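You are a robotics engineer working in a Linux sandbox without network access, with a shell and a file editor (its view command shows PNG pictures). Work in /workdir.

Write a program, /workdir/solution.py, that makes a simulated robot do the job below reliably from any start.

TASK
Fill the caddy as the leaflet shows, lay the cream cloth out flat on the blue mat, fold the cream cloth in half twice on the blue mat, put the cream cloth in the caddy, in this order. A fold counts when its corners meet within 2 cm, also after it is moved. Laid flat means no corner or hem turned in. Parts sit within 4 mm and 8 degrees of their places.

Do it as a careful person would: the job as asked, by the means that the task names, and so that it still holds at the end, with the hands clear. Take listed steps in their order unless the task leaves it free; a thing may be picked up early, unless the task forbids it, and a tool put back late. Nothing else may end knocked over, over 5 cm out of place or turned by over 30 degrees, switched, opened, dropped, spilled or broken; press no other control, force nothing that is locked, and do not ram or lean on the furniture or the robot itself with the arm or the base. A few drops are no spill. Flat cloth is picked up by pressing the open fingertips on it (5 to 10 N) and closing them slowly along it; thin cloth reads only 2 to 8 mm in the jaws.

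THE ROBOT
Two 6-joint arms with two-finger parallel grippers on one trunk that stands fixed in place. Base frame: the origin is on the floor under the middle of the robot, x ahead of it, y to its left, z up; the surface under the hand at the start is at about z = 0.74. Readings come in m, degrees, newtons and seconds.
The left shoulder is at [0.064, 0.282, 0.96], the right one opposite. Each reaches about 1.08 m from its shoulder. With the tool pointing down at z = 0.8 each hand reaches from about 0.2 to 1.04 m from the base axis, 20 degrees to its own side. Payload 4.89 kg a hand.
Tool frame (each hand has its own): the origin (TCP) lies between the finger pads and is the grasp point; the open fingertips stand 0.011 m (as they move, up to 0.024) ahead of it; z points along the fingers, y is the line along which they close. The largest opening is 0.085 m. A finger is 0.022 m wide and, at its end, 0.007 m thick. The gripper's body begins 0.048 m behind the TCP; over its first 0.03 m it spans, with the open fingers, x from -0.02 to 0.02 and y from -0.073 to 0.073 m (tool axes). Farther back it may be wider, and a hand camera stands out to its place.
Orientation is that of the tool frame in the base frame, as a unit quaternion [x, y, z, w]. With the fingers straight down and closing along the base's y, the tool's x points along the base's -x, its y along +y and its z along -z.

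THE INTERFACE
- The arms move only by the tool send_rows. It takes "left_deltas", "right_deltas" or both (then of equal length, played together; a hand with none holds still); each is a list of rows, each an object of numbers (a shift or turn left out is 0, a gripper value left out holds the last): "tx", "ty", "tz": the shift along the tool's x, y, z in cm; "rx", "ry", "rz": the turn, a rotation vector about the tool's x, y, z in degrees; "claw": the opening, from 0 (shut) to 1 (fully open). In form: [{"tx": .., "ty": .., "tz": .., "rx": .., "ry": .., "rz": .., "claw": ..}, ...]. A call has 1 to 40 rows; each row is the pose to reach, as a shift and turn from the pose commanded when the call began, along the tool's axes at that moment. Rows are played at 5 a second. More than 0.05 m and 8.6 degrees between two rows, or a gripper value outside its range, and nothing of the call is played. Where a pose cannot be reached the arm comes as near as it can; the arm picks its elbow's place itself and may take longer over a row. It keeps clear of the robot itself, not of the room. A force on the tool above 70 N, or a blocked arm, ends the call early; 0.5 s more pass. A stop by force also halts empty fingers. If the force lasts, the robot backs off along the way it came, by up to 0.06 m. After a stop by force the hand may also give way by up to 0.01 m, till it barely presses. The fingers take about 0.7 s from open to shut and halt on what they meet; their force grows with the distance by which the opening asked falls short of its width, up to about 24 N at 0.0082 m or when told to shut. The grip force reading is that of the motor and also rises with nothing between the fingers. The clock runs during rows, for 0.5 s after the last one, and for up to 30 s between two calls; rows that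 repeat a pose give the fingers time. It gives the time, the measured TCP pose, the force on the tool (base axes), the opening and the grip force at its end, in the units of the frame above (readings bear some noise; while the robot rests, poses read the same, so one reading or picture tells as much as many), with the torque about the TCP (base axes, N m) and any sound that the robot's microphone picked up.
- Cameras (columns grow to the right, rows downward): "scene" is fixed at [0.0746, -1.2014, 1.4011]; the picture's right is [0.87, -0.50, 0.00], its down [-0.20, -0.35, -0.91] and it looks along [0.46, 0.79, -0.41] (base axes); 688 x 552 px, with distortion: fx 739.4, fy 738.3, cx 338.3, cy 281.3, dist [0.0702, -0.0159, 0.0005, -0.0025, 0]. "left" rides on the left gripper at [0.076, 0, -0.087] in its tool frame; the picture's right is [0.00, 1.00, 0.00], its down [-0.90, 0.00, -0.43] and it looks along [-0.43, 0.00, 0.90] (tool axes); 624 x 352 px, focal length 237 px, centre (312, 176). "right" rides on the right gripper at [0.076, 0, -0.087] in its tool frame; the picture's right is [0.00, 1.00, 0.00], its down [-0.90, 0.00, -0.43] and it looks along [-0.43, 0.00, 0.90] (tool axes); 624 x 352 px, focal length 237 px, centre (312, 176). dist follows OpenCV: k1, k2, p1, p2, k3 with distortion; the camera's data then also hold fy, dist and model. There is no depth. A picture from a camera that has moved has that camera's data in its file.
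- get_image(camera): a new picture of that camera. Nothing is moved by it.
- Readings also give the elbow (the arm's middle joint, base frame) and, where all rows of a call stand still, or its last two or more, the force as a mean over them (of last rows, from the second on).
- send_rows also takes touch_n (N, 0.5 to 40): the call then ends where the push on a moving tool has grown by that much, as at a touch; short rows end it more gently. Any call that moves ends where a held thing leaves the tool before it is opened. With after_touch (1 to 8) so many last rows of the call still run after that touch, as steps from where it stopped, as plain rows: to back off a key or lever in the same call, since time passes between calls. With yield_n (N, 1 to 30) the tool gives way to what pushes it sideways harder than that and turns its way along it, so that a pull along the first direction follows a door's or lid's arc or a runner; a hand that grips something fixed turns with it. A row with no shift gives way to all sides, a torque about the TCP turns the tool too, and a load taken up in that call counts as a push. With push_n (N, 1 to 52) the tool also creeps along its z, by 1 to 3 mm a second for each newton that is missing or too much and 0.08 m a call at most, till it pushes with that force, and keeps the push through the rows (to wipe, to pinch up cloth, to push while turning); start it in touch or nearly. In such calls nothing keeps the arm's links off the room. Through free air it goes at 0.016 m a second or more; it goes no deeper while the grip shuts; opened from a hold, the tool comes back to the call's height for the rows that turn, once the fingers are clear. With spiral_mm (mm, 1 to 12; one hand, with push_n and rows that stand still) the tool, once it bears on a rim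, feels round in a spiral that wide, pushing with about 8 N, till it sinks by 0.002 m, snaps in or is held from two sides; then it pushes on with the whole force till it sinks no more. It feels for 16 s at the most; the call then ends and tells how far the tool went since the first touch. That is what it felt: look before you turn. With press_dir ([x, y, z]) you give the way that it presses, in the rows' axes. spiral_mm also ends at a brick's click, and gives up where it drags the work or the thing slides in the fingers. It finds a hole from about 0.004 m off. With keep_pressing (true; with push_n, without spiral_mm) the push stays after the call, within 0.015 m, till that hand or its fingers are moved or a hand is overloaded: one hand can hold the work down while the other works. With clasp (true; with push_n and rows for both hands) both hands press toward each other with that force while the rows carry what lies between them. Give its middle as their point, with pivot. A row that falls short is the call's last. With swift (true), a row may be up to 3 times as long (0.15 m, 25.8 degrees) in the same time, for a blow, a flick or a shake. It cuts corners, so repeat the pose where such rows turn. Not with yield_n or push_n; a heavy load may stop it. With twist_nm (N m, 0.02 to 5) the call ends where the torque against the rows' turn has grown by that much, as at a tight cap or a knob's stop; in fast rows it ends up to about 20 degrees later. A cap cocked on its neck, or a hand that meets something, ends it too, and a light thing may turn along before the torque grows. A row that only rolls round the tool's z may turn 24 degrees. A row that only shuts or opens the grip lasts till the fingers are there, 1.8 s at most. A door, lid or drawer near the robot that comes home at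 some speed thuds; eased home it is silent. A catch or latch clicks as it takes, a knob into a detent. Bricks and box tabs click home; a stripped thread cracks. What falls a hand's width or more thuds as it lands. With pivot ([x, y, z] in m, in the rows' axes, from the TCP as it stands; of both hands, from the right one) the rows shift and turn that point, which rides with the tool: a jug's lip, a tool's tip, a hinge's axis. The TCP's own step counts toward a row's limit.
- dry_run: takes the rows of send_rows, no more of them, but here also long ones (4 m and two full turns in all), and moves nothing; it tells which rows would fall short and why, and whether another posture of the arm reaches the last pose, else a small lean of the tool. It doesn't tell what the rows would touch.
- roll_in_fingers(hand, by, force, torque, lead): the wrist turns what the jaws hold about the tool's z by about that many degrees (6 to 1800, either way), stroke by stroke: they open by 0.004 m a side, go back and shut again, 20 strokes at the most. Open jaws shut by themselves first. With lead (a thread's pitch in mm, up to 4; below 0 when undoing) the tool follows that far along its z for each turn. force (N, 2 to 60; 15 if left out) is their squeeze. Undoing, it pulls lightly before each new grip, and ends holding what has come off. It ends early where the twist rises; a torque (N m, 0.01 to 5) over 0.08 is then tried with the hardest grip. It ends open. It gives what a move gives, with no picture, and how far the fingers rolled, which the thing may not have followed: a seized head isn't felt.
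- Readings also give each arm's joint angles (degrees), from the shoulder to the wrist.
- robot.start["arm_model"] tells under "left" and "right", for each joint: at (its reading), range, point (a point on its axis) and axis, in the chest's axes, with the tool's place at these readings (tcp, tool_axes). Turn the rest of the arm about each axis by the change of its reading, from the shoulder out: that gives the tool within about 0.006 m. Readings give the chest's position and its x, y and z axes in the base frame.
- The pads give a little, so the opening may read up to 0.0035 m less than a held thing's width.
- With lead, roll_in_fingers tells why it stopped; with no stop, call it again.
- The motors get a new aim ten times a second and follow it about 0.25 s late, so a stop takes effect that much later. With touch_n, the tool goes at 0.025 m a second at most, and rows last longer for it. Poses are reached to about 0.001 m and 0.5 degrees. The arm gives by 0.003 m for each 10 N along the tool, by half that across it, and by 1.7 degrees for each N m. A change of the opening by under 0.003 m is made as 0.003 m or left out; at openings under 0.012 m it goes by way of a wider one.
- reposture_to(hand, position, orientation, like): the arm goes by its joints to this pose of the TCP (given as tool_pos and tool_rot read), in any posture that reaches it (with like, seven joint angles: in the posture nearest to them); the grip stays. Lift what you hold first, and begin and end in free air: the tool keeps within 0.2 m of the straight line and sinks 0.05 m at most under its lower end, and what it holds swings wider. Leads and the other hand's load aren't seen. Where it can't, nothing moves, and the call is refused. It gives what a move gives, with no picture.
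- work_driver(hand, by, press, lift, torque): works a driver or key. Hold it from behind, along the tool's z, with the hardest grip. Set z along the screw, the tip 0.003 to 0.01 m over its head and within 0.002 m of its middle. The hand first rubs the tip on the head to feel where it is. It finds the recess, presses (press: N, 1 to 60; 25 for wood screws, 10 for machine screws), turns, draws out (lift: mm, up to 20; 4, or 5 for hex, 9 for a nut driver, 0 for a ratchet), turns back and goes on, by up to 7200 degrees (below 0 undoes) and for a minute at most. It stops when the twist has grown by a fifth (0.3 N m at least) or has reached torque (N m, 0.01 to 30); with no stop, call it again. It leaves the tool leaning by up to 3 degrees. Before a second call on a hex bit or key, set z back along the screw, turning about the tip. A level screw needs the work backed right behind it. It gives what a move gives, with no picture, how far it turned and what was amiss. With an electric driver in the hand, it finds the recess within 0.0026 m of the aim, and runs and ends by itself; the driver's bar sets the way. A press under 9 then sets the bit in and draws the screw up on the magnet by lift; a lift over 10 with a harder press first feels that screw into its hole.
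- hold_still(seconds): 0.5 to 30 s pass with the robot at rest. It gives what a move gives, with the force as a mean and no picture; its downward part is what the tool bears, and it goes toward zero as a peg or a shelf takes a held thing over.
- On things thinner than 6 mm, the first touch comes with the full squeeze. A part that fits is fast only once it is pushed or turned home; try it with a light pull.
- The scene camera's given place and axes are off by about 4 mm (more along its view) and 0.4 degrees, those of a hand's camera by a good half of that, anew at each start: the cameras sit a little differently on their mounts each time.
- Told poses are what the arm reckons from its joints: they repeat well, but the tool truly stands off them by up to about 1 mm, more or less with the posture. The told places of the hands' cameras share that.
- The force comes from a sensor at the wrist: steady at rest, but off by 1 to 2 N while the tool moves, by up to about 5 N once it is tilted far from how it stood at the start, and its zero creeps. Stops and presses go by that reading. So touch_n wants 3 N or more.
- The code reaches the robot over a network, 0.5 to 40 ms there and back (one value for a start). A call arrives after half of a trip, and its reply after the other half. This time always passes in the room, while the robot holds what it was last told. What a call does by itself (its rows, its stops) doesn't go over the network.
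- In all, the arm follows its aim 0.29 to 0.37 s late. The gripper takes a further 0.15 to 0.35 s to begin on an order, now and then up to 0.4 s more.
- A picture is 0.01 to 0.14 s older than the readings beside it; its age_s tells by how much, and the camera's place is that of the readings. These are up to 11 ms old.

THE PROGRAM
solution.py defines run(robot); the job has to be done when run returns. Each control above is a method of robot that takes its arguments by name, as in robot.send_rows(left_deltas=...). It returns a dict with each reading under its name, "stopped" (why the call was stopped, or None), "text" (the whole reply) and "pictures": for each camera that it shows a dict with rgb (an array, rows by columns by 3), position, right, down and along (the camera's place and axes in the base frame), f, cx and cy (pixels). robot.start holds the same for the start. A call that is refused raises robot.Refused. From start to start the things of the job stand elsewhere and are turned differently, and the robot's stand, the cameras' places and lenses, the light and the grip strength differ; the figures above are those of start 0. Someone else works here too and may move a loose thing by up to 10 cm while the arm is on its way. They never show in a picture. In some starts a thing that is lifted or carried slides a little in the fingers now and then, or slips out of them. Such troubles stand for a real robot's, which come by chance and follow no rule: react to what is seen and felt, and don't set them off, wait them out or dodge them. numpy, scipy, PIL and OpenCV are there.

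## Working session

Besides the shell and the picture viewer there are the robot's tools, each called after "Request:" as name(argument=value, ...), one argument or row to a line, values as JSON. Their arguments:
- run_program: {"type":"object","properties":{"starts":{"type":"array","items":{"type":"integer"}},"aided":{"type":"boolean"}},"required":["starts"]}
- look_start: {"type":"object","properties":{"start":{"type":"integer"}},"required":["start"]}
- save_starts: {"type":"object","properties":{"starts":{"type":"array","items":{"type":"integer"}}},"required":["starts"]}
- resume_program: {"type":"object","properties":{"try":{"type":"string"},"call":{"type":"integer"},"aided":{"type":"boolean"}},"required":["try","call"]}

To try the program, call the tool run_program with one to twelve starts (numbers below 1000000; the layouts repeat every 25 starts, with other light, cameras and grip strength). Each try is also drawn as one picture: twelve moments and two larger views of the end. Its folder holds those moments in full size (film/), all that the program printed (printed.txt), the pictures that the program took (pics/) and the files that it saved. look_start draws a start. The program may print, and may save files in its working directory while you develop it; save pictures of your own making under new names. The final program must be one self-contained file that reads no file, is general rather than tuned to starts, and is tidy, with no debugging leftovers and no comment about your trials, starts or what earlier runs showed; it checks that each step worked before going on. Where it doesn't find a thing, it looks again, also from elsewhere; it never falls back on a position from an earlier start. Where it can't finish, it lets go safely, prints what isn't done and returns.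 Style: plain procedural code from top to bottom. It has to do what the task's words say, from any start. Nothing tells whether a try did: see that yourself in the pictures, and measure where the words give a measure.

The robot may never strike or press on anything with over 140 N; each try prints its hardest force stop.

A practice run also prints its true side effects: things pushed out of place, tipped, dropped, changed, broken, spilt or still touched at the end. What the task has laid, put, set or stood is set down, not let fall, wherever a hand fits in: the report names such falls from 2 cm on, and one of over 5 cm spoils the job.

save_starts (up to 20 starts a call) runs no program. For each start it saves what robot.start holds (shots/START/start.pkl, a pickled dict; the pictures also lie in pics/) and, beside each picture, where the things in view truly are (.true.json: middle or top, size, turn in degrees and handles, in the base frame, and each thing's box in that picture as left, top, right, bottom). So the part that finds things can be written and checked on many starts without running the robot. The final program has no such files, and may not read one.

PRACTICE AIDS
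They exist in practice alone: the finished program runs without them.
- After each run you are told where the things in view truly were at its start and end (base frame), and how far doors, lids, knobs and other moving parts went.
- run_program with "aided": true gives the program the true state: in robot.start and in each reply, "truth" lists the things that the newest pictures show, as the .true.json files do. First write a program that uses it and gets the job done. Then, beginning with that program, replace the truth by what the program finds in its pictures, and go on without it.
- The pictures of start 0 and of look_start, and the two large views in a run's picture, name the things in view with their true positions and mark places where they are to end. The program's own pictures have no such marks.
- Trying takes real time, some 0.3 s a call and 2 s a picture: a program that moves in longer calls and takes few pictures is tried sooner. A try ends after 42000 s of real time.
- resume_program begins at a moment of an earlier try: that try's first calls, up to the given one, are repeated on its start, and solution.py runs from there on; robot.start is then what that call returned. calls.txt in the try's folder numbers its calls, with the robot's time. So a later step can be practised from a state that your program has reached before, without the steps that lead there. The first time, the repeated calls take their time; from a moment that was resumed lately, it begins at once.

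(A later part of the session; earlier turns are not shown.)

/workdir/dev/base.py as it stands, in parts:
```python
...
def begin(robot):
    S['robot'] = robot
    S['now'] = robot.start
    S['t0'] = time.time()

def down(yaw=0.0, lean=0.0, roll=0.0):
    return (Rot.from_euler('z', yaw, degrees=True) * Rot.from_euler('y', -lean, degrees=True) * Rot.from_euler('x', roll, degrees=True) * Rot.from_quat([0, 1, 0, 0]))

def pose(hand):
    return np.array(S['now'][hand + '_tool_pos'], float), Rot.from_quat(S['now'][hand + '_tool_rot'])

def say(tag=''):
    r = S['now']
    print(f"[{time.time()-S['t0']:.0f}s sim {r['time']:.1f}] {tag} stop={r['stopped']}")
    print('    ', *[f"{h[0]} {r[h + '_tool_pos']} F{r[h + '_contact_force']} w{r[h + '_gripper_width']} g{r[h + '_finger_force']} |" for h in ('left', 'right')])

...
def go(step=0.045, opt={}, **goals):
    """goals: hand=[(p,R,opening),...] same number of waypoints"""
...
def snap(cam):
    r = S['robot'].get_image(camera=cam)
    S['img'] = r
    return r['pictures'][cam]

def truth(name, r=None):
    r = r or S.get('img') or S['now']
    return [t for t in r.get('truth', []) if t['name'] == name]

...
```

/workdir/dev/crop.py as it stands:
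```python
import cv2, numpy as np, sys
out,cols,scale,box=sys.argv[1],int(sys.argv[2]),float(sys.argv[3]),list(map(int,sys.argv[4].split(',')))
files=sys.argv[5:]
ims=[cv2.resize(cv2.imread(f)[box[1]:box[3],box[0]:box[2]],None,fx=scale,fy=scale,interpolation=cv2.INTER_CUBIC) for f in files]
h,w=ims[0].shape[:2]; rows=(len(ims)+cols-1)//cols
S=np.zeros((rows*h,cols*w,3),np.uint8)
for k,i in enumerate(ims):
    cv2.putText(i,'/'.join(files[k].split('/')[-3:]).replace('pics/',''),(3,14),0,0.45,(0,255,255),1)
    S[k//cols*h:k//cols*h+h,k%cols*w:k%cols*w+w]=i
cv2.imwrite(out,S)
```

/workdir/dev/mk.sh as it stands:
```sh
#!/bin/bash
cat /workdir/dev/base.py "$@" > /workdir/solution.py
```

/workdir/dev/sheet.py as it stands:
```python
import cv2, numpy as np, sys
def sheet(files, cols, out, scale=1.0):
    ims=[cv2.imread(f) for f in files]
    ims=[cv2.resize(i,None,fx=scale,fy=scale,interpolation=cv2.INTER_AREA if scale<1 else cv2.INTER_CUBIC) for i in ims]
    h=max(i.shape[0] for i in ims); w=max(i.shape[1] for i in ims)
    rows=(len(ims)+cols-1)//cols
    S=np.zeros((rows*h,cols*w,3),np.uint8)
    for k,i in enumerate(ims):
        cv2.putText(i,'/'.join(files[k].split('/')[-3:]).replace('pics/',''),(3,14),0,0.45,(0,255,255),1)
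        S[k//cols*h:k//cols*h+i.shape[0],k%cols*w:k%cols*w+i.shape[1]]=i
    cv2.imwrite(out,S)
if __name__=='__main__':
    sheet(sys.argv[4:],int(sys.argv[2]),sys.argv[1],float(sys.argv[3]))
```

Request:
run_program(
  starts=[0,1,2,5,6,23],
  aided=true,
)

```text
start 0: the program ran to its end; ended at 218 s after 105 calls; force stops 0; side effects: none; picture: runs/027_start0/film.png
truly, at the start (base frame, m): blue starch bottle middle [0.763, 0.145, 0.803], turned -95.0 degrees; yellow stain stick middle [0.696, 0.334, 0.787], turned -57.0 degrees; round clothes brush middle [0.938, 0.296, 0.793], turned -40.0 degrees; green lint roll middle [0.872, 0.211, 0.79], turned 38.0 degrees; orange stopper middle [0.758, 0.224, 0.752], turned -1.0 degrees; cream cloth middle [0.574, 0.237, 0.74], its own corners [[0.449, 0.427, 0.741], [0.446, 0.09, 0.697], [0.691, 0.053, 0.745], [0.725, 0.392, 0.741]], 99% lying open; blue mat top [0.675, -0.105, 0.744], turned -90.0 degrees; caddy top [0.623, -0.475, 0.744], turned -90.0 degrees; caddy middle [0.66, -0.475, 0.772], turned -90.0 degrees
truly, at the end (base frame, m): blue starch bottle middle [0.77, -0.383, 0.808], turned -95.0 degrees; yellow stain stick middle [0.769, -0.439, 0.792], turned -61.0 degrees; round clothes brush middle [0.769, -0.482, 0.814], turned -39.0 degrees; green lint roll middle [0.771, -0.566, 0.795], turned 39.0 degrees; orange stopper middle [0.772, -0.566, 0.843], turned 0.0 degrees; cream cloth middle [0.574, 0.237, 0.74], its own corners [[0.449, 0.427, 0.741], [0.446, 0.09, 0.697], [0.691, 0.053, 0.745], [0.725, 0.392, 0.741]], 99% lying open; blue mat top [0.675, -0.105, 0.744], turned -90.0 degrees; caddy top [0.623, -0.475, 0.744], turned -90.0 degrees; caddy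 middle [0.66, -0.475, 0.772], turned -90.0 degrees

start 1: the program ran to its end; ended at 32 s after 22 calls; force stops 0; side effects: none; picture: runs/027_start1/film.png
truly, at the start (base frame, m): blue starch bottle middle [0.764, 0.367, 0.803], turned 92.0 degrees; yellow stain stick middle [0.902, 0.242, 0.786], turned 147.0 degrees; round clothes brush middle [0.96, 0.225, 0.793], turned -110.0 degrees; green lint roll middle [0.907, 0.462, 0.79], turned 139.0 degrees; orange stopper middle [0.849, 0.361, 0.752], turned -87.0 degrees; cream cloth middle [0.571, 0.369, 0.739], its own corners [[0.441, 0.545, 0.711], [0.441, 0.204, 0.714], [0.708, 0.199, 0.746], [0.704, 0.54, 0.741]], 99% lying open; blue mat top [0.675, -0.005, 0.744], turned -90.0 degrees; caddy top [0.623, -0.375, 0.744], turned -90.0 degrees; caddy middle [0.66, -0.375, 0.772], turned -90.0 degrees
truly, at the end (base frame, m): blue starch bottle middle [0.596, -0.005, 0.807], turned 96.0 degrees; yellow stain stick middle [0.902, 0.242, 0.786], turned 147.0 degrees; round clothes brush middle [0.96, 0.225, 0.793], turned -110.0 degrees; green lint roll middle [0.907, 0.462, 0.79], turned 139.0 degrees; orange stopper middle [0.849, 0.361, 0.752], turned -87.0 degrees; cream cloth middle [0.571, 0.369, 0.739], its own corners [[0.441, 0.545, 0.711], [0.441, 0.204, 0.714], [0.708, 0.199, 0.746], [0.704, 0.54, 0.741]], 99% lying open; blue mat top [0.675, -0.005, 0.744], turned -90.0 degrees; caddy top [0.623, -0.375, 0.744], turned -90.0 degrees; caddy middle [0.66, -0.375, 0.772], turned -90.0 degrees; leaflet middle [1.024, -0.075, 0.873], turned -96.0 degrees

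start 2: the program ran to its end; ended at 205 s after 105 calls; force stops 0; side effects: none; picture: runs/027_start2/film.png
truly, at the start (base frame, m): blue starch bottle middle [0.777, 0.313, 0.803], turned -34.0 degrees; yellow stain stick middle [0.881, 0.375, 0.786], turned 103.0 degrees; round clothes brush middle [0.865, 0.235, 0.793], turned -140.0 degrees; green lint roll middle [1.036, 0.256, 0.79], turned 7.0 degrees; orange stopper middle [0.704, 0.453, 0.752], turned 163.0 degrees; cream cloth middle [0.638, 0.274, 0.752], its own corners [[0.55, 0.393, 0.743], [0.557, 0.166, 0.741], [0.689, 0.156, 0.741], [0.715, 0.388, 0.741]], 41% lying open; blue mat top [0.725, -0.055, 0.744], turned -90.0 degrees; caddy top [0.673, -0.425, 0.744], turned -90.0 degrees; caddy middle [0.71, -0.425, 0.772], turned -90.0 degrees
truly, at the end (base frame, m): blue starch bottle middle [0.819, -0.333, 0.808], turned -34.0 degrees; yellow stain stick middle [0.818, -0.392, 0.791], turned 102.0 degrees; round clothes brush middle [0.818, -0.455, 0.798], turned -140.0 degrees; green lint roll middle [0.82, -0.517, 0.795], turned 11.0 degrees; orange stopper middle [0.82, -0.518, 0.843], turned 164.0 degrees; cream cloth middle [0.638, 0.273, 0.752], its own corners [[0.55, 0.394, 0.743], [0.556, 0.164, 0.741], [0.689, 0.156, 0.741], [0.716, 0.388, 0.741]], 42% lying open; blue mat top [0.725, -0.055, 0.744], turned -90.0 degrees; caddy top [0.672, -0.425, 0.744], turned -90.0 degrees; caddy middle [0.709, -0.425, 0.772], turned -90.0 degrees

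start 5: the program ran to its end; ended at 197 s after 105 calls; force stops 0; side effects: none; picture: runs/027_start5/film.png
truly, at the start (base frame, m): blue starch bottle middle [0.745, 0.168, 0.803], turned 101.0 degrees; yellow stain stick middle [0.758, 0.246, 0.786], turned 139.0 degrees; round clothes brush middle [0.694, 0.237, 0.793], turned -69.0 degrees; green lint roll middle [0.801, 0.325, 0.79], turned 36.0 degrees; orange stopper middle [0.671, 0.323, 0.752], turned -93.0 degrees; cream cloth middle [0.519, 0.226, 0.739], its own corners [[0.395, 0.396, 0.7], [0.393, 0.056, 0.717], [0.662, 0.062, 0.745], [0.645, 0.403, 0.741]], 96% lying open; blue mat top [0.625, -0.105, 0.744], turned -90.0 degrees; caddy top [0.573, -0.475, 0.744], turned -90.0 degrees; caddy middle [0.61, -0.475, 0.772], turned -90.0 degrees; leaflet middle [0.961, -0.025, 0.873], turned -99.0 degrees
truly, at the end (base frame, m): blue starch bottle middle [0.719, -0.382, 0.808], turned 101.0 degrees; yellow stain stick middle [0.717, -0.441, 0.791], turned 138.0 degrees; round clothes brush middle [0.718, -0.504, 0.798], turned -69.0 degrees; green lint roll middle [0.72, -0.566, 0.795], turned 39.0 degrees; orange stopper middle [0.72, -0.567, 0.843], turned -94.0 degrees; cream cloth middle [0.519, 0.226, 0.739], its own corners [[0.395, 0.396, 0.7], [0.393, 0.056, 0.717], [0.662, 0.062, 0.745], [0.645, 0.403, 0.741]], 96% lying open; blue mat top [0.625, -0.105, 0.744], turned -90.0 degrees; caddy top [0.572, -0.474, 0.744], turned -90.0 degrees; caddy middle [0.609, -0.474, 0.772], turned -90.0 degrees

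start 6: the program ran to its end; ended at 226 s after 105 calls; force stops 0; side effects: none; picture: runs/027_start6/film.png
truly, at the start (base frame, m): blue starch bottle middle [1.03, 0.228, 0.803], turned 91.0 degrees; yellow stain stick middle [0.815, 0.379, 0.786], turned 153.0 degrees; round clothes brush middle [0.958, 0.242, 0.793], turned 84.0 degrees; green lint roll middle [0.954, 0.357, 0.79], turned 74.0 degrees; orange stopper middle [0.817, 0.234, 0.752], turned -113.0 degrees; cream cloth middle [0.666, 0.322, 0.739], its own corners [[0.543, 0.481, 0.688], [0.544, 0.143, 0.73], [0.819, 0.182, 0.742], [0.781, 0.501, 0.741]], 93% lying open; blue mat top [0.775, -0.055, 0.744], turned -90.0 degrees; caddy top [0.723, -0.425, 0.744], turned -90.0 degrees; caddy middle [0.76, -0.425, 0.772], turned -90.0 degrees
truly, at the end (base frame, m): blue starch bottle middle [0.873, -0.344, 0.808], turned 89.0 degrees; yellow stain stick middle [0.87, -0.4, 0.792], turned 151.0 degrees; round clothes brush middle [0.869, -0.443, 0.814], turned 78.0 degrees; green lint roll middle [0.87, -0.527, 0.795], turned 79.0 degrees; orange stopper middle [0.869, -0.528, 0.843], turned -126.0 degrees; cream cloth middle [0.664, 0.293, 0.741], its own corners [[0.546, 0.479, 0.715], [0.544, 0.139, 0.723], [0.793, 0.134, 0.745], [0.807, 0.435, 0.741]], 83% lying open; blue mat top [0.775, -0.055, 0.744], turned -90.0 degrees; caddy top [0.724, -0.433, 0.744], turned -92.0 degrees; caddy middle [0.761, -0.434, 0.772], turned -92.0 degrees

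start 23: the program ran to its end; ended at 247 s after 106 calls; force stops 0; side effects: none; picture: runs/027_start23/film.png
truly, at the start (base frame, m): blue starch bottle middle [0.879, 0.109, 0.803], turned -104.0 degrees; yellow stain stick middle [0.759, 0.112, 0.786], turned -170.0 degrees; round clothes brush middle [0.841, 0.229, 0.793], turned -68.0 degrees; green lint roll middle [0.761, 0.268, 0.79], turned -176.0 degrees; orange stopper middle [0.775, 0.203, 0.752], turned -92.0 degrees; cream cloth middle [0.564, 0.19, 0.738], its own corners [[0.446, 0.36, 0.695], [0.443, 0.02, 0.711], [0.706, 0.024, 0.745], [0.69, 0.365, 0.741]], 95% lying open; blue mat top [0.675, -0.155, 0.744], turned -90.0 degrees; caddy top [0.623, -0.525, 0.744], turned -90.0 degrees; caddy middle [0.66, -0.525, 0.772], turned -90.0 degrees; leaflet middle [0.978, -0.303, 0.873], turned -100.0 degrees
truly, at the end (base frame, m): blue starch bottle middle [0.765, -0.436, 0.808], turned -99.0 degrees; yellow stain stick middle [0.764, -0.498, 0.791], turned -170.0 degrees; round clothes brush middle [0.764, -0.56, 0.798], turned -64.0 degrees; green lint roll middle [0.768, -0.622, 0.795], turned -169.0 degrees; orange stopper middle [0.768, -0.623, 0.843], turned -92.0 degrees; cream cloth middle [0.564, 0.19, 0.738], its own corners [[0.446, 0.36, 0.695], [0.443, 0.02, 0.711], [0.706, 0.024, 0.745], [0.69, 0.365, 0.741]], 95% lying open; blue mat top [0.675, -0.155, 0.744], turned -90.0 degrees; caddy top [0.62, -0.531, 0.744], turned -90.0 degrees; caddy middle [0.657, -0.531, 0.772], turned -90.0 degrees; leaflet middle [0.978, -0.303, 0.873], turned -100.0 degrees
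```

```bash
cd /workdir; grep -v "^\[\]$" runs/027_start0/log.txt | grep -v "^{" | grep -v "^     l" | sed -e 's/l: w[0-9.]* g[0-9.]* z[0-9.]* Fz[-0-9.]* r:/r:/' | cut -c1-190 | head -90; echo; cat runs/027_start1/log.txt | tail -5 | cut -c1-300
```

```text
    caddy [0.66, -0.475, 0.772] tilt 0 yaw -90.0 [0.74, 0.804]
[4s sim 5.0] blue starch bottle stop=None
   grasp [0.08  0.    0.    0.128 0.02 ]
    blue starch bottle [0.763, 0.145, 0.803] tilt 0 yaw -95.0 [0.74, 0.866]
    left grip 10.3 r: w0.0853 g0.0 z0.9198 Fz0.5 
    carried 15.0 r: w0.0853 g0.1 z0.9197 Fz0.7 
    blue starch bottle [0.593, -0.105, 0.827] tilt 0 yaw -95.0 [0.764, 0.89]
    set 17.1 r: w0.0853 g0.1 z0.9198 Fz0.5 stopped in row 7 (left hand): the force on the tool changed by as much as was asked; the commanded pose now lies on the row's line, as far along as
    blue starch bottle [0.593, -0.105, 0.807] tilt 0 yaw -95.0 [0.744, 0.87]
    right grip 28.2 r: w0.0405 g23.0 z0.8285 Fz1.0 
    carried 31.9 r: w0.0405 g23.8 z0.8745 Fz-1.5 
    blue starch bottle [0.77, -0.382, 0.853] tilt 0 yaw -95.0 [0.79, 0.916]
    touch 35.4 r: w0.0405 g23.3 z0.8295 Fz0.8 stopped in row 9 (right hand): the force on the tool changed by as much as was asked; the commanded pose now lies on the row's line, as far alon
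    above seat 0.0015000000000000568 [0.2, 0.0, 0.8] [0.0, 0.07, 0.02]
["stopped in row 9 (right hand): the force on the tool changed by as much as was asked; the commanded pose now lies on the row's line, as far along as the tool got"]
    push 37.7 r: w0.0405 g23.3 z0.8293 Fz18.6 
    blue starch bottle [0.77, -0.382, 0.808] tilt 0 yaw -95.0 [0.745, 0.871]
    blue starch bottle [0.769, -0.382, 0.808] tilt 0 yaw -95.0 [0.745, 0.871]
[34s sim 39.8] yellow stain stick stop=None
   grasp [0.08  0.    0.    0.238 0.02 ]
    yellow stain stick [0.696, 0.334, 0.787] tilt 1 yaw -57.0 [0.74, 0.833]
    left grip 45.0 r: w0.0656 g0.0 z0.9312 Fz-1.4 
    carried 50.7 r: w0.0656 g0.0 z0.9311 Fz-1.2 
    yellow stain stick [0.593, -0.105, 0.808] tilt 1 yaw -58.0 [0.762, 0.854]
    set 52.8 r: w0.0656 g0.1 z0.9311 Fz-0.3 stopped in row 7 (left hand): the force on the tool changed by as much as was asked; the commanded pose now lies on the row's line, as far along a
    yellow stain stick [0.595, -0.105, 0.79] tilt 0 yaw -57.0 [0.744, 0.836]
    right grip 63.3 r: w0.024 g23.9 z0.8191 Fz-0.1 
    carried 67.4 r: w0.024 g24.0 z0.8669 Fz-0.4 
    yellow stain stick [0.77, -0.444, 0.838] tilt 1 yaw -57.0 [0.792, 0.884]
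    touch 69.6 r: w0.024 g24.1 z0.851 Fz1.2 stopped in row 4 (right hand): the force on the tool changed by as much as was asked; the commanded pose now lies on the row's line, as far along 
    above seat 0.03200000000000003 [0.1, 0.2, 1.2] [-0.03, -0.03, 0.02]
["stopped in row 4 (right hand): the force on the tool changed by as much as was asked; the commanded pose now lies on the row's line, as far along as the tool got"]
    spiral 75.4 r: w0.024 g23.7 z0.8199 Fz1.7 stopped in row 3 (right hand): it sank and bears again, or is held from two sides; the commanded pose is now the measured one
['the right tool went since the first touch: [-0.0005, 0.002, -0.031]', 'stopped in row 3 (right hand): it sank and bears again, or is held from two sides; the commanded pose is now the meas
    push 77.7 r: w0.024 g23.9 z0.8198 Fz19.5 
    yellow stain stick [0.77, -0.441, 0.791] tilt 1 yaw -58.0 [0.745, 0.837]
    yellow stain stick [0.769, -0.441, 0.791] tilt 0 yaw -58.0 [0.745, 0.837]
[71s sim 79.8] round clothes brush stop=None
   grasp [ 0.077  0.    15.     0.069  0.02 ]
    round clothes brush [0.938, 0.296, 0.793] tilt 0 yaw -40.0 [0.74, 0.846]
    left grip 85.8 r: w0.0475 g0.1 z0.9306 Fz-0.8 
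    carried 91.9 r: w0.0475 g0.1 z0.9307 Fz-0.7 
    round clothes brush [0.594, -0.105, 0.816] tilt 0 yaw -40.0 [0.763, 0.869]
    set 94.0 r: w0.0475 g0.2 z0.9308 Fz-1.2 stopped in row 7 (left hand): the force on the tool changed by as much as was asked; the commanded pose now lies on the row's line, as far along a
    round clothes brush [0.594, -0.105, 0.797] tilt 0 yaw -40.0 [0.744, 0.85]
    right grip 105.4 r: w0.0383 g23.9 z0.8289 Fz0.0 
    carried 109.9 r: w0.0383 g24.2 z0.8749 Fz-0.4 
    round clothes brush [0.77, -0.506, 0.843] tilt 0 yaw -40.0 [0.79, 0.896]
    touch 112.1 r: w0.0383 g23.8 z0.8608 Fz1.8 stopped in row 4 (right hand): the force on the tool changed by as much as was asked; the commanded pose now lies on the row's line, as far alo
    above seat 0.03180000000000005 [0.0, 0.2, 1.8] [-0.04, 0.0, 0.01]
["stopped in row 4 (right hand): the force on the tool changed by as much as was asked; the commanded pose now lies on the row's line, as far along as the tool got"]
    spiral 129.4 r: w0.0381 g23.7 z0.8589 Fz5.0 
['the right tool went since the first touch: [0.0004, -0.0023, -0.0018]']
    push 131.7 r: w0.0373 g21.4 z0.8537 Fz17.2 
    round clothes brush [0.771, -0.509, 0.828] tilt 3 yaw -43.0 [0.774, 0.883]
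    round clothes brush [0.77, -0.482, 0.814] tilt 31 yaw -39.0 [0.754, 0.874]
[120s sim 133.6] green lint roll stop=None
   grasp [0.08 0.   0.   0.05 0.02]
    green lint roll [0.872, 0.211, 0.79] tilt 0 yaw 38.0 [0.74, 0.84]
    left grip 140.2 r: w0.064 g0.0 z0.9312 Fz-0.3 
    carried 144.3 r: w0.064 g0.0 z0.9311 Fz-0.2 
    green lint roll [0.596, -0.106, 0.813] tilt 0 yaw 37.0 [0.763, 0.864]
    set 146.3 r: w0.064 g0.1 z0.9312 Fz-0.2 stopped in row 7 (left hand): the force on the tool changed by as much as was asked; the commanded pose now lies on the row's line, as far along a
    green lint roll [0.595, -0.105, 0.794] tilt 0 yaw 37.0 [0.744, 0.844]
    right grip 157.7 r: w0.0432 g23.2 z0.8238 Fz1.2 
    carried 162.8 r: w0.0432 g23.4 z0.9013 Fz-0.3 
    green lint roll [0.769, -0.568, 0.871] tilt 0 yaw 37.0 [0.821, 0.921]
    touch 165.3 r: w0.0432 g23.4 z0.8768 Fz1.3 stopped in row 5 (right hand): the force on the tool changed by as much as was asked; the commanded pose now lies on the row's line, as far alo
    above seat 0.05280000000000007 [1.5, 0.1, 1.3] [0.02, 0.11, 0.01]
["stopped in row 5 (right hand): the force on the tool changed by as much as was asked; the commanded pose now lies on the row's line, as far along as the tool got"]
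    spiral 176.7 r: w0.0435 g23.9 z0.8229 Fz0.5 
['the right tool went since the first touch: [0.0001, 0.0019, -0.054]']
    push 179.0 r: w0.0435 g24.0 z0.8201 Fz16.1 
    green lint roll [0.771, -0.566, 0.795] tilt 0 yaw 37.0 [0.745, 0.845]
    green lint roll [0.771, -0.566, 0.795] tilt 0 yaw 37.0 [0.745, 0.845]
[174s sim 181.1] orange stopper stop=None
   grasp [0.08  0.    0.    0.173 0.02 ]
    orange stopper [0.758, 0.224, 0.752] tilt 0 yaw -1.0 [0.74, 0.765]
    left grip 187.4 r: w0.0707 g0.1 z0.9321 Fz-0.4 
    carried 191.3 r: w0.0707 g0.0 z0.9321 Fz-0.7 
    orange stopper [0.594, -0.105, 0.778] tilt 1 yaw -1.0 [0.765, 0.79]
    set 193.5 r: w0.0707 g0.0 z0.9321 Fz-0.4 stopped in row 7 (left hand): the force on the tool changed by as much as was asked; the commanded pose now lies on the row's line, as far along 
    orange stopper [0.595, -0.105, 0.756] tilt 0 yaw -1.0 [0.744, 0.769]
    right grip 205.5 r: w0.0464 g24.0 z0.7786 Fz0.5 
    carried 211.0 r: w0.0464 g23.6 z0.8942 Fz-0.8 
    orange stopper [0.771, -0.568, 0.872] tilt 1 yaw 0.0 [0.859, 0.886]
    touch 213.8 r: w0.0464 g24.6 z0.8651 Fz0.5 stopped in row 5 (right hand): the force on the tool changed by as much as was asked; the commanded pose now lies on the row's line, as far alo
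    above seat -0.0009000000000000119 [0.3, 0.7, 0.5] [0.03, -0.06, 0.01]
["stopped in row 5 (right hand): the force on the tool changed by as much as was asked; the commanded pose now lies on the row's line, as far along as the tool got"]
    push 216.1 r: w0.0467 g23.9 z0.8596 Fz19.4 

    blue starch bottle [0.595, -0.005, 0.807] tilt 0 yaw 92.0 [0.744, 0.87]
    right grip 28.2 l: w0.0665 g0.1 z0.97 Fz-0.4 r: w0.0405 g31.0 z0.8285 Fz1.0 
    carried 29.8 l: w0.0665 g0.2 z0.97 Fz-0.3 r: w0.0023 g2.3 z0.8798 Fz0.9 stopped in row 6 (right hand): the held thing left the tool; the commanded pose is now the measured one
['stopped in row 6 (right hand): the held thing left the tool; the commanded pose is now the measured one']
    blue starch bottle [0.596, -0.005, 0.807] tilt 0 yaw 96.0 [0.744, 0.87]
```

```bash
cd /workdir; for s in 2 5 6 23; do echo == $s; grep -E "MOVED|above seat|since|^\{|grasp|left the|short|tilt [1-9][0-9]|tilt [2-9] " runs/027_start$s/log.txt | sed -e "s/'name'.*'centre'://" -e "s/'size'.*'yaw'//" -e "s/'tilt'.*//" | cut -c1-100 | tr '\n' ' ' | tr -s ' ' | sed 's/grasp/\ngrasp/g'; echo; done; ls runs/027_start0/pics/*.png | xargs -n1 basename | tr '\n' ' '
```

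```text
== 2
 
grasp [0.08 0. 0. 0.157 0.02 ] above seat 0.00040000000000006697 [-0.1, 0.1, 0.1] [-0.01, 0.01, 0.02] { [0.71, -0.425, 0.772], : -90.0, 
grasp [0.08 0. 0. 0.067 0.02 ] above seat 0.03190000000000004 [-0.1, 0.2, 1.1] [0.0, 0.0, 0.01] ['the right tool went since the first touch: [-0.0008, 0.0024, -0.0309]', 'stopped in row 3 (right h { [0.71, -0.425, 0.772], : -90.0, 
grasp [0.08 0. 0. 0.06 0.02] above seat 0.03070000000000006 [-0.1, 0.4, 0.5] [0.04, 0.05, 0.0] ['the right tool went since the first touch: [-0.0001, 0.0002, -0.0298]', 'stopped in row 3 (right h { [0.71, -0.425, 0.772], : -90.0, 
grasp [7.4e-02 0.0e+00 3.0e+01 2.7e-02 2.0e-02] above seat 0.05390000000000006 [1.8, 1.4, 0.8] [0.09, -0.11, 0.02] ['the right tool went since the first touch: [0.0, 0.0018, -0.0543]'] { [0.709, -0.425, 0.772], : -90.0, 
grasp [0.08 0. 0. 0.251 0.02 ] above seat -0.0020000000000000018 [-0.4, 0.2, 3.8] [-0.06, 0.08, 0.02] { [0.709, -0.425, 0.772], : -90.0, 
== 5
 
grasp [ 0.08 -10. 0. 0.152 0.02 ] above seat 0.0015000000000000568 [0.5, 0.3, 1.2] [-0.04, 0.11, 0.02] { [0.61, -0.475, 0.772], : -90.0, 
grasp [ 0.08 10. 0. 0.165 0.02 ] above seat 0.03170000000000006 [0.4, -0.2, 0.4] [0.04, 0.02, 0.01] ['the right tool went since the first touch: [-0.0008, 0.003, -0.0309]', 'stopped in row 3 (right ha { [0.61, -0.475, 0.772], : -90.0, 
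grasp [0.08 0. 0. 0.217 0.02 ] above seat 0.030000000000000027 [-0.5, 0.4, 0.2] [0.07, 0.11, 0.01] ['the right tool went since the first touch: [-0.001, 0.001, -0.0298]', 'stopped in row 3 (right han { [0.61, -0.475, 0.772], : -90.0, 
grasp [0.08 0. 0. 0.137 0.02 ] above seat 0.05400000000000005 [1.6, -0.2, 0.1] [0.03, -0.03, 0.0] ['the right tool went since the first touch: [-0.0004, 0.0024, -0.0422]'] { [0.609, -0.474, 0.772], : -90.0, 
grasp [0.08 0. 0. 0.276 0.02 ] orange stopper [0.72, -0.567, 0.871] tilt 2 yaw -93.0 [0.858, 0.884] above seat -0.0008000000000000229 [0.2, -0.5, 0.8] [0.05, 0.05, 0.0] { [0.609, -0.474, 0.772], : -90.0, 
== 6
 
grasp [6.9e-02 2.0e+01 4.0e+01 3.7e-02 1.8e-02] above seat 0.0009000000000000119 [-0.2, -0.3, 0.6] [0.04, -0.01, 0.0] { [0.76, -0.425, 0.772], : -90.0, 
grasp [0.08 0. 0. 0.13 0.02] above seat 0.033299999999999996 [0.7, 0.1, 1.1] [0.03, 0.06, -0.01] ['the right tool went since the first touch: [-0.0015, 0.0032, -0.0309]', 'stopped in row 3 (right h yellow stain stick [0.869, -0.391, 0.791] tilt 2 yaw 154.0 [0.745, 0.838] { [0.76, -0.425, 0.772], : -90.0, 
grasp [ 0.077 0. 15. 0.04 0.02 ] above seat 0.031500000000000083 [0.2, 0.1, 1.0] [0.0, 0.02, -0.01] ['the right tool went since the first touch: [-0.0013, -0.0011, -0.0018]'] round clothes brush [0.869, -0.458, 0.828] tilt 4 yaw 82.0 [0.774, 0.883] round clothes brush [0.869, -0.431, 0.814] tilt 32 yaw 79.0 [0.756, 0.871] { [0.76, -0.425, 0.772], : -90.0, 
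grasp [ 0.077 0. 15. 0.061 0.02 ] above seat 0.05349999999999999 [0.1, 0.4, 1.0] [-0.02, 0.0, 0.0] ['the right tool went since the first touch: [0.0013, 0.0015, -0.0554]'] { [0.761, -0.426, 0.772], : -90.0, 
grasp [0.08 0. 0. 0.12 0.02] above seat 0.0006000000000000449 [0.7, 0.4, 0.3] [0.0, 0.08, 0.0] push 223.7 l: w0.071 g0.0 z0.9695 Fz-0.4 r: w0.0 g22.7 z0.8486 Fz0.3 stopped in row 8 (right han ['stopped in row 8 (right hand): the held thing left the tool; the commanded pose is now the measure { [0.761, -0.434, 0.772], : -92.0, 
== 23
 
grasp [ 0.077 0. 15. 0.076 0.02 ] above seat 0.02960000000000007 [-0.6, -0.4, -2.0] [0.07, -0.02, 0.0] ['the right tool went since the first touch: [-0.0019, -0.001, 0.0001]'] { [0.659, -0.528, 0.772], : -91.0, 
grasp [0.08 0. 0. 0.123 0.02 ] above seat 0.030300000000000105 [-0.5, -0.3, 0.1] [0.08, 0.01, 0.01] ['the right tool went since the first touch: [-0.0053, 0.0005, 0.0]', 'stopped in row 3 (right hand) { [0.658, -0.528, 0.772], : -91.0, 
grasp [0.08 0. 0. 0.081 0.02 ] above seat 0.02950000000000008 [-1.9, 0.9, -1.3] [0.14, 0.01, 0.02] ['the right tool went since the first touch: [-0.0048, 0.0019, -0.0002]', 'stopped in row 3 (right h { [0.657, -0.528, 0.772], : -91.0, 
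grasp [0.08 0. 0. 0.166 0.02 ] above seat 0.05380000000000007 [-0.4, 0.0, 1.4] [0.02, -0.09, 0.02] ['the right tool went since the first touch: [0.0007, 0.0003, -0.0173]'] { [0.657, -0.531, 0.772], : -90.0, 
grasp [0.08 0. 0. 0.152 0.02 ] above seat -0.0010000000000000009 [-0.2, 0.0, 0.8] [0.02, -0.07, 0.01] { [0.657, -0.531, 0.772], : -90.0, 
000_left.png 000_right.png 000_scene.png 002_right.png 003_right.png 004_left.png 006_right.png 007_left.png 010_left.png 014_left.png 020_right.png 024_right.png 026_right.png 030_right.png 032_right.png 034_left.png 039_left.png 044_right.png 048_right.png 051_right.png 056_right.png 058_right.png 061_left.png 065_left.png 070_right.png 074_right.png 076_right.png 082_right.png 084_right.png 086_left.png 090_left.png 095_right.png 099_right.png 101_right.png 106_right.png 108_right.png 110_left.png 114_left.png 119_right.png 123_right.png 125_right.png 128_right.png 130_right.png 
```

```bash
cd /workdir
python3 dev/sheet.py view/a.png 3 0.88 runs/027_start0/pics/{002_right,004_left,006_right,007_left,010_left,014_left,020_right,026_right,051_right,070_right,076_right,101_right,119_right,125_right,130_right}.png
```

```text
(no output)
```

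View /workdir/view/a.png

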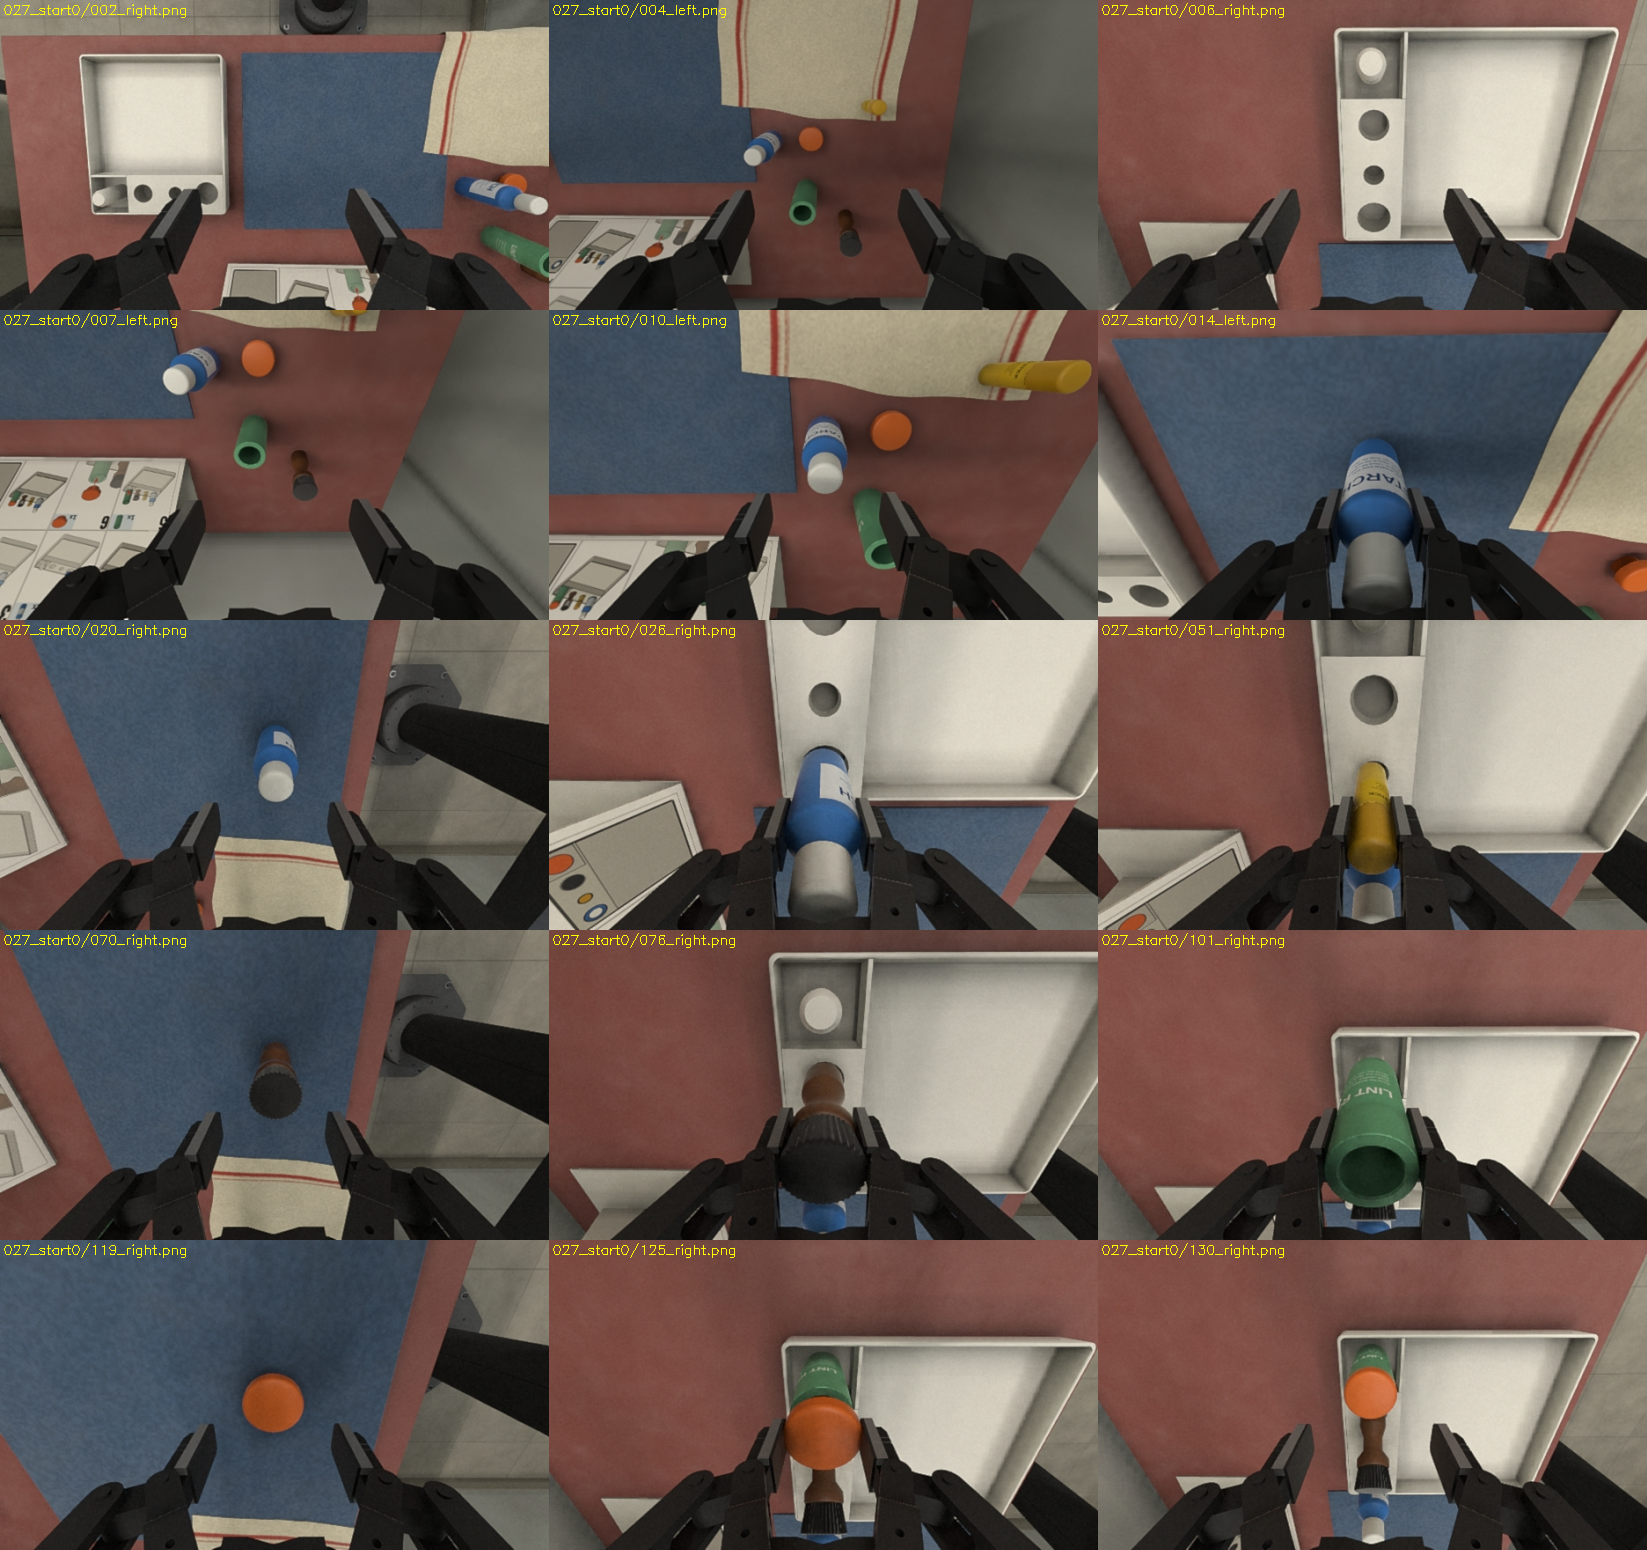

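```bash
cd /workdir; cat > dev/e21.py <<'E'

N = ['blue starch bottle', 'yellow stain stick', 'round clothes brush', 'green lint roll', 'orange stopper']
def run(robot):
    begin(robot)
    go(left=([0.74, 0.25, 1.06], down(0, -10), 0.085), right=([0.70, -0.25, 1.06], down(0, -20), 0.085))
    snap('right'); c = [t for t in truth('caddy') if 'centre' in t][0]['centre']; m = truth('blue mat')[0]['top']
    snap('left')
    pos = [truth(n)[0]['centre'] for n in N if truth(n)]
    for p, R in (((0.06, 0, 0.96), down(0, -15)), ((0.13, 0.0, 0.88), down(0, 0)), ((0.11, 0.03, 0.89), down(90, 0)), ((0.11, 0.02, 0.89), down(135, 0)), ((0.11, -0.02, 0.89), down(-60, 0))):
        go(right=([c[0] + p[0], c[1] + p[1], p[2]], R)); snap('right'); say()
    go(right=([m[0], m[1] - 0.3, 0.98], down(0)))
    go(left=([m[0] + 0.05, m[1] + 0.3, 1.04], down(0, -20))); snap('left')
    go(left=([m[0] + 0.0, m[1] + 0.1, 0.98], down(0, -20))); snap('left')
    go(left=([m[0] + 0.0, m[1] + 0.05, 0.98], down(-90, -10))); snap('left')
    for p in pos:
        front = any(-0.3 < q[0] - p[0] < -0.03 and abs(q[1] - p[1]) < 0.1 and q[2] > 0.77 for q in pos)
        z = 0.92 if front else 0.845
        x = p[0] - (0.05 if p[2] > 0.77 else 0.01)
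        R = down(0, 40 if front else 50)
        go(left=[([*pose('left')[0][:2], 0.97], None), ([x, p[1], 0.97], R), ([x, p[1], z], R)]); snap('left'); say()
E
dev/mk.sh dev/e21.py
```

```text
(no output)
```

Request:
run_program(
  starts=[13,21,24],
  aided=true,
)

```text
start 13: the program ran to its end; ended at 38 s after 30 calls; force stops 0; side effects: none; picture: runs/028_start13/film.png
truly, at the start (base frame, m): blue starch bottle middle [0.734, 0.417, 0.803], turned 5.0 degrees; yellow stain stick middle [0.926, 0.233, 0.786], turned 152.0 degrees; round clothes brush middle [0.882, 0.06, 0.793], turned -159.0 degrees; green lint roll middle [0.746, 0.166, 0.79], turned 144.0 degrees; orange stopper middle [0.754, 0.285, 0.752], turned 64.0 degrees; cream cloth middle [0.527, 0.241, 0.74], its own corners [[0.391, 0.423, 0.729], [0.39, 0.082, 0.713], [0.656, 0.064, 0.745], [0.668, 0.405, 0.741]], 100% lying open; blue mat top [0.625, -0.105, 0.744], turned -90.0 degrees; caddy top [0.573, -0.475, 0.744], turned -90.0 degrees; caddy middle [0.61, -0.475, 0.772], turned -90.0 degrees; leaflet middle [0.963, -0.24, 0.873], turned -78.0 degrees
truly, at the end (base frame, m): blue starch bottle middle [0.734, 0.417, 0.803], turned 5.0 degrees; yellow stain stick middle [0.926, 0.233, 0.786], turned 152.0 degrees; round clothes brush middle [0.882, 0.06, 0.793], turned -159.0 degrees; green lint roll middle [0.746, 0.166, 0.79], turned 144.0 degrees; orange stopper middle [0.754, 0.285, 0.752], turned 64.0 degrees; cream cloth middle [0.527, 0.241, 0.74], its own corners [[0.391, 0.423, 0.729], [0.39, 0.082, 0.713], [0.656, 0.064, 0.745], [0.668, 0.405, 0.741]], 100% lying open; blue mat top [0.625, -0.105, 0.744], turned -90.0 degrees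; caddy top [0.573, -0.475, 0.744], turned -90.0 degrees; caddy middle [0.61, -0.475, 0.772], turned -90.0 degrees; leaflet middle [0.963, -0.24, 0.873], turned -78.0 degrees

start 21: the program ran to its end; ended at 41 s after 30 calls; force stops 0; side effects: none; picture: runs/028_start21/film.png
truly, at the start (base frame, m): blue starch bottle middle [0.934, 0.172, 0.803], turned -62.0 degrees; yellow stain stick middle [0.771, 0.436, 0.786], turned -109.0 degrees; round clothes brush middle [0.698, 0.218, 0.793], turned 28.0 degrees; green lint roll middle [0.957, 0.076, 0.79], turned -91.0 degrees; orange stopper middle [0.595, 0.416, 0.752], turned 158.0 degrees; cream cloth middle [0.522, 0.228, 0.74], its own corners [[0.395, 0.409, 0.717], [0.393, 0.069, 0.707], [0.652, 0.051, 0.745], [0.663, 0.393, 0.741]], 99% lying open; blue mat top [0.625, -0.105, 0.744], turned -90.0 degrees; caddy top [0.573, -0.475, 0.744], turned -90.0 degrees; leaflet middle [0.954, -0.219, 0.873], turned -91.0 degrees; caddy middle [0.61, -0.475, 0.772], turned -90.0 degrees
truly, at the end (base frame, m): blue starch bottle middle [0.934, 0.172, 0.803], turned -62.0 degrees; yellow stain stick middle [0.771, 0.436, 0.786], turned -109.0 degrees; round clothes brush middle [0.698, 0.218, 0.793], turned 28.0 degrees; green lint roll middle [0.957, 0.076, 0.79], turned -91.0 degrees; orange stopper middle [0.595, 0.416, 0.752], turned 158.0 degrees; cream cloth middle [0.522, 0.228, 0.74], its own corners [[0.395, 0.409, 0.717], [0.393, 0.069, 0.707], [0.652, 0.051, 0.745], [0.663, 0.393, 0.741]], 99% lying open; blue mat top [0.625, -0.105, 0.744], turned -90.0 degrees; caddy top [0.573, -0.475, 0.744], turned -90.0 degrees; caddy middle [0.61, -0.475, 0.772], turned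 -90.0 degrees; leaflet middle [0.954, -0.219, 0.873], turned -91.0 degrees

start 24: the program ran to its end; ended at 38 s after 30 calls; force stops 0; side effects: none; picture: runs/028_start24/film.png
truly, at the start (base frame, m): blue starch bottle middle [0.932, 0.24, 0.803], turned 47.0 degrees; yellow stain stick middle [0.76, 0.444, 0.786], turned -107.0 degrees; round clothes brush middle [0.804, 0.33, 0.793], turned 12.0 degrees; green lint roll middle [0.706, 0.348, 0.79], turned 78.0 degrees; orange stopper middle [0.713, 0.207, 0.752], turned 122.0 degrees; cream cloth middle [0.515, 0.294, 0.738], its own corners [[0.396, 0.469, 0.701], [0.395, 0.129, 0.704], [0.651, 0.123, 0.745], [0.648, 0.465, 0.741]], 95% lying open; blue mat top [0.625, -0.055, 0.744], turned -90.0 degrees; caddy top [0.573, -0.425, 0.744], turned -90.0 degrees; caddy middle [0.61, -0.425, 0.772], turned -90.0 degrees; leaflet middle [0.95, -0.187, 0.873], turned -85.0 degrees
truly, at the end (base frame, m): blue starch bottle middle [0.932, 0.24, 0.803], turned 47.0 degrees; yellow stain stick middle [0.76, 0.444, 0.786], turned -107.0 degrees; round clothes brush middle [0.804, 0.33, 0.793], turned 12.0 degrees; green lint roll middle [0.706, 0.348, 0.79], turned 78.0 degrees; orange stopper middle [0.713, 0.207, 0.752], turned 122.0 degrees; cream cloth middle [0.515, 0.294, 0.738], its own corners [[0.396, 0.469, 0.701], [0.395, 0.129, 0.704], [0.651, 0.123, 0.745], [0.648, 0.465, 0.741]], 95% lying open; blue mat top [0.625, -0.055, 0.744], turned -90.0 degrees; caddy top [0.573, -0.425, 0.744], turned -90.0 degrees; caddy middle [0.61, -0.425, 0.772], turned -90.0 degrees; leaflet middle [0.95, -0.187, 0.873], turned -85.0 degrees
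```

```bash
cd /workdir; python3 dev/crop.py view/a.png 5 1.7 220,60,404,330 $(for s in 13 21 24; do ls runs/028_start$s/pics/*left.png | tail -5; done)
```

```text
(no output)
```

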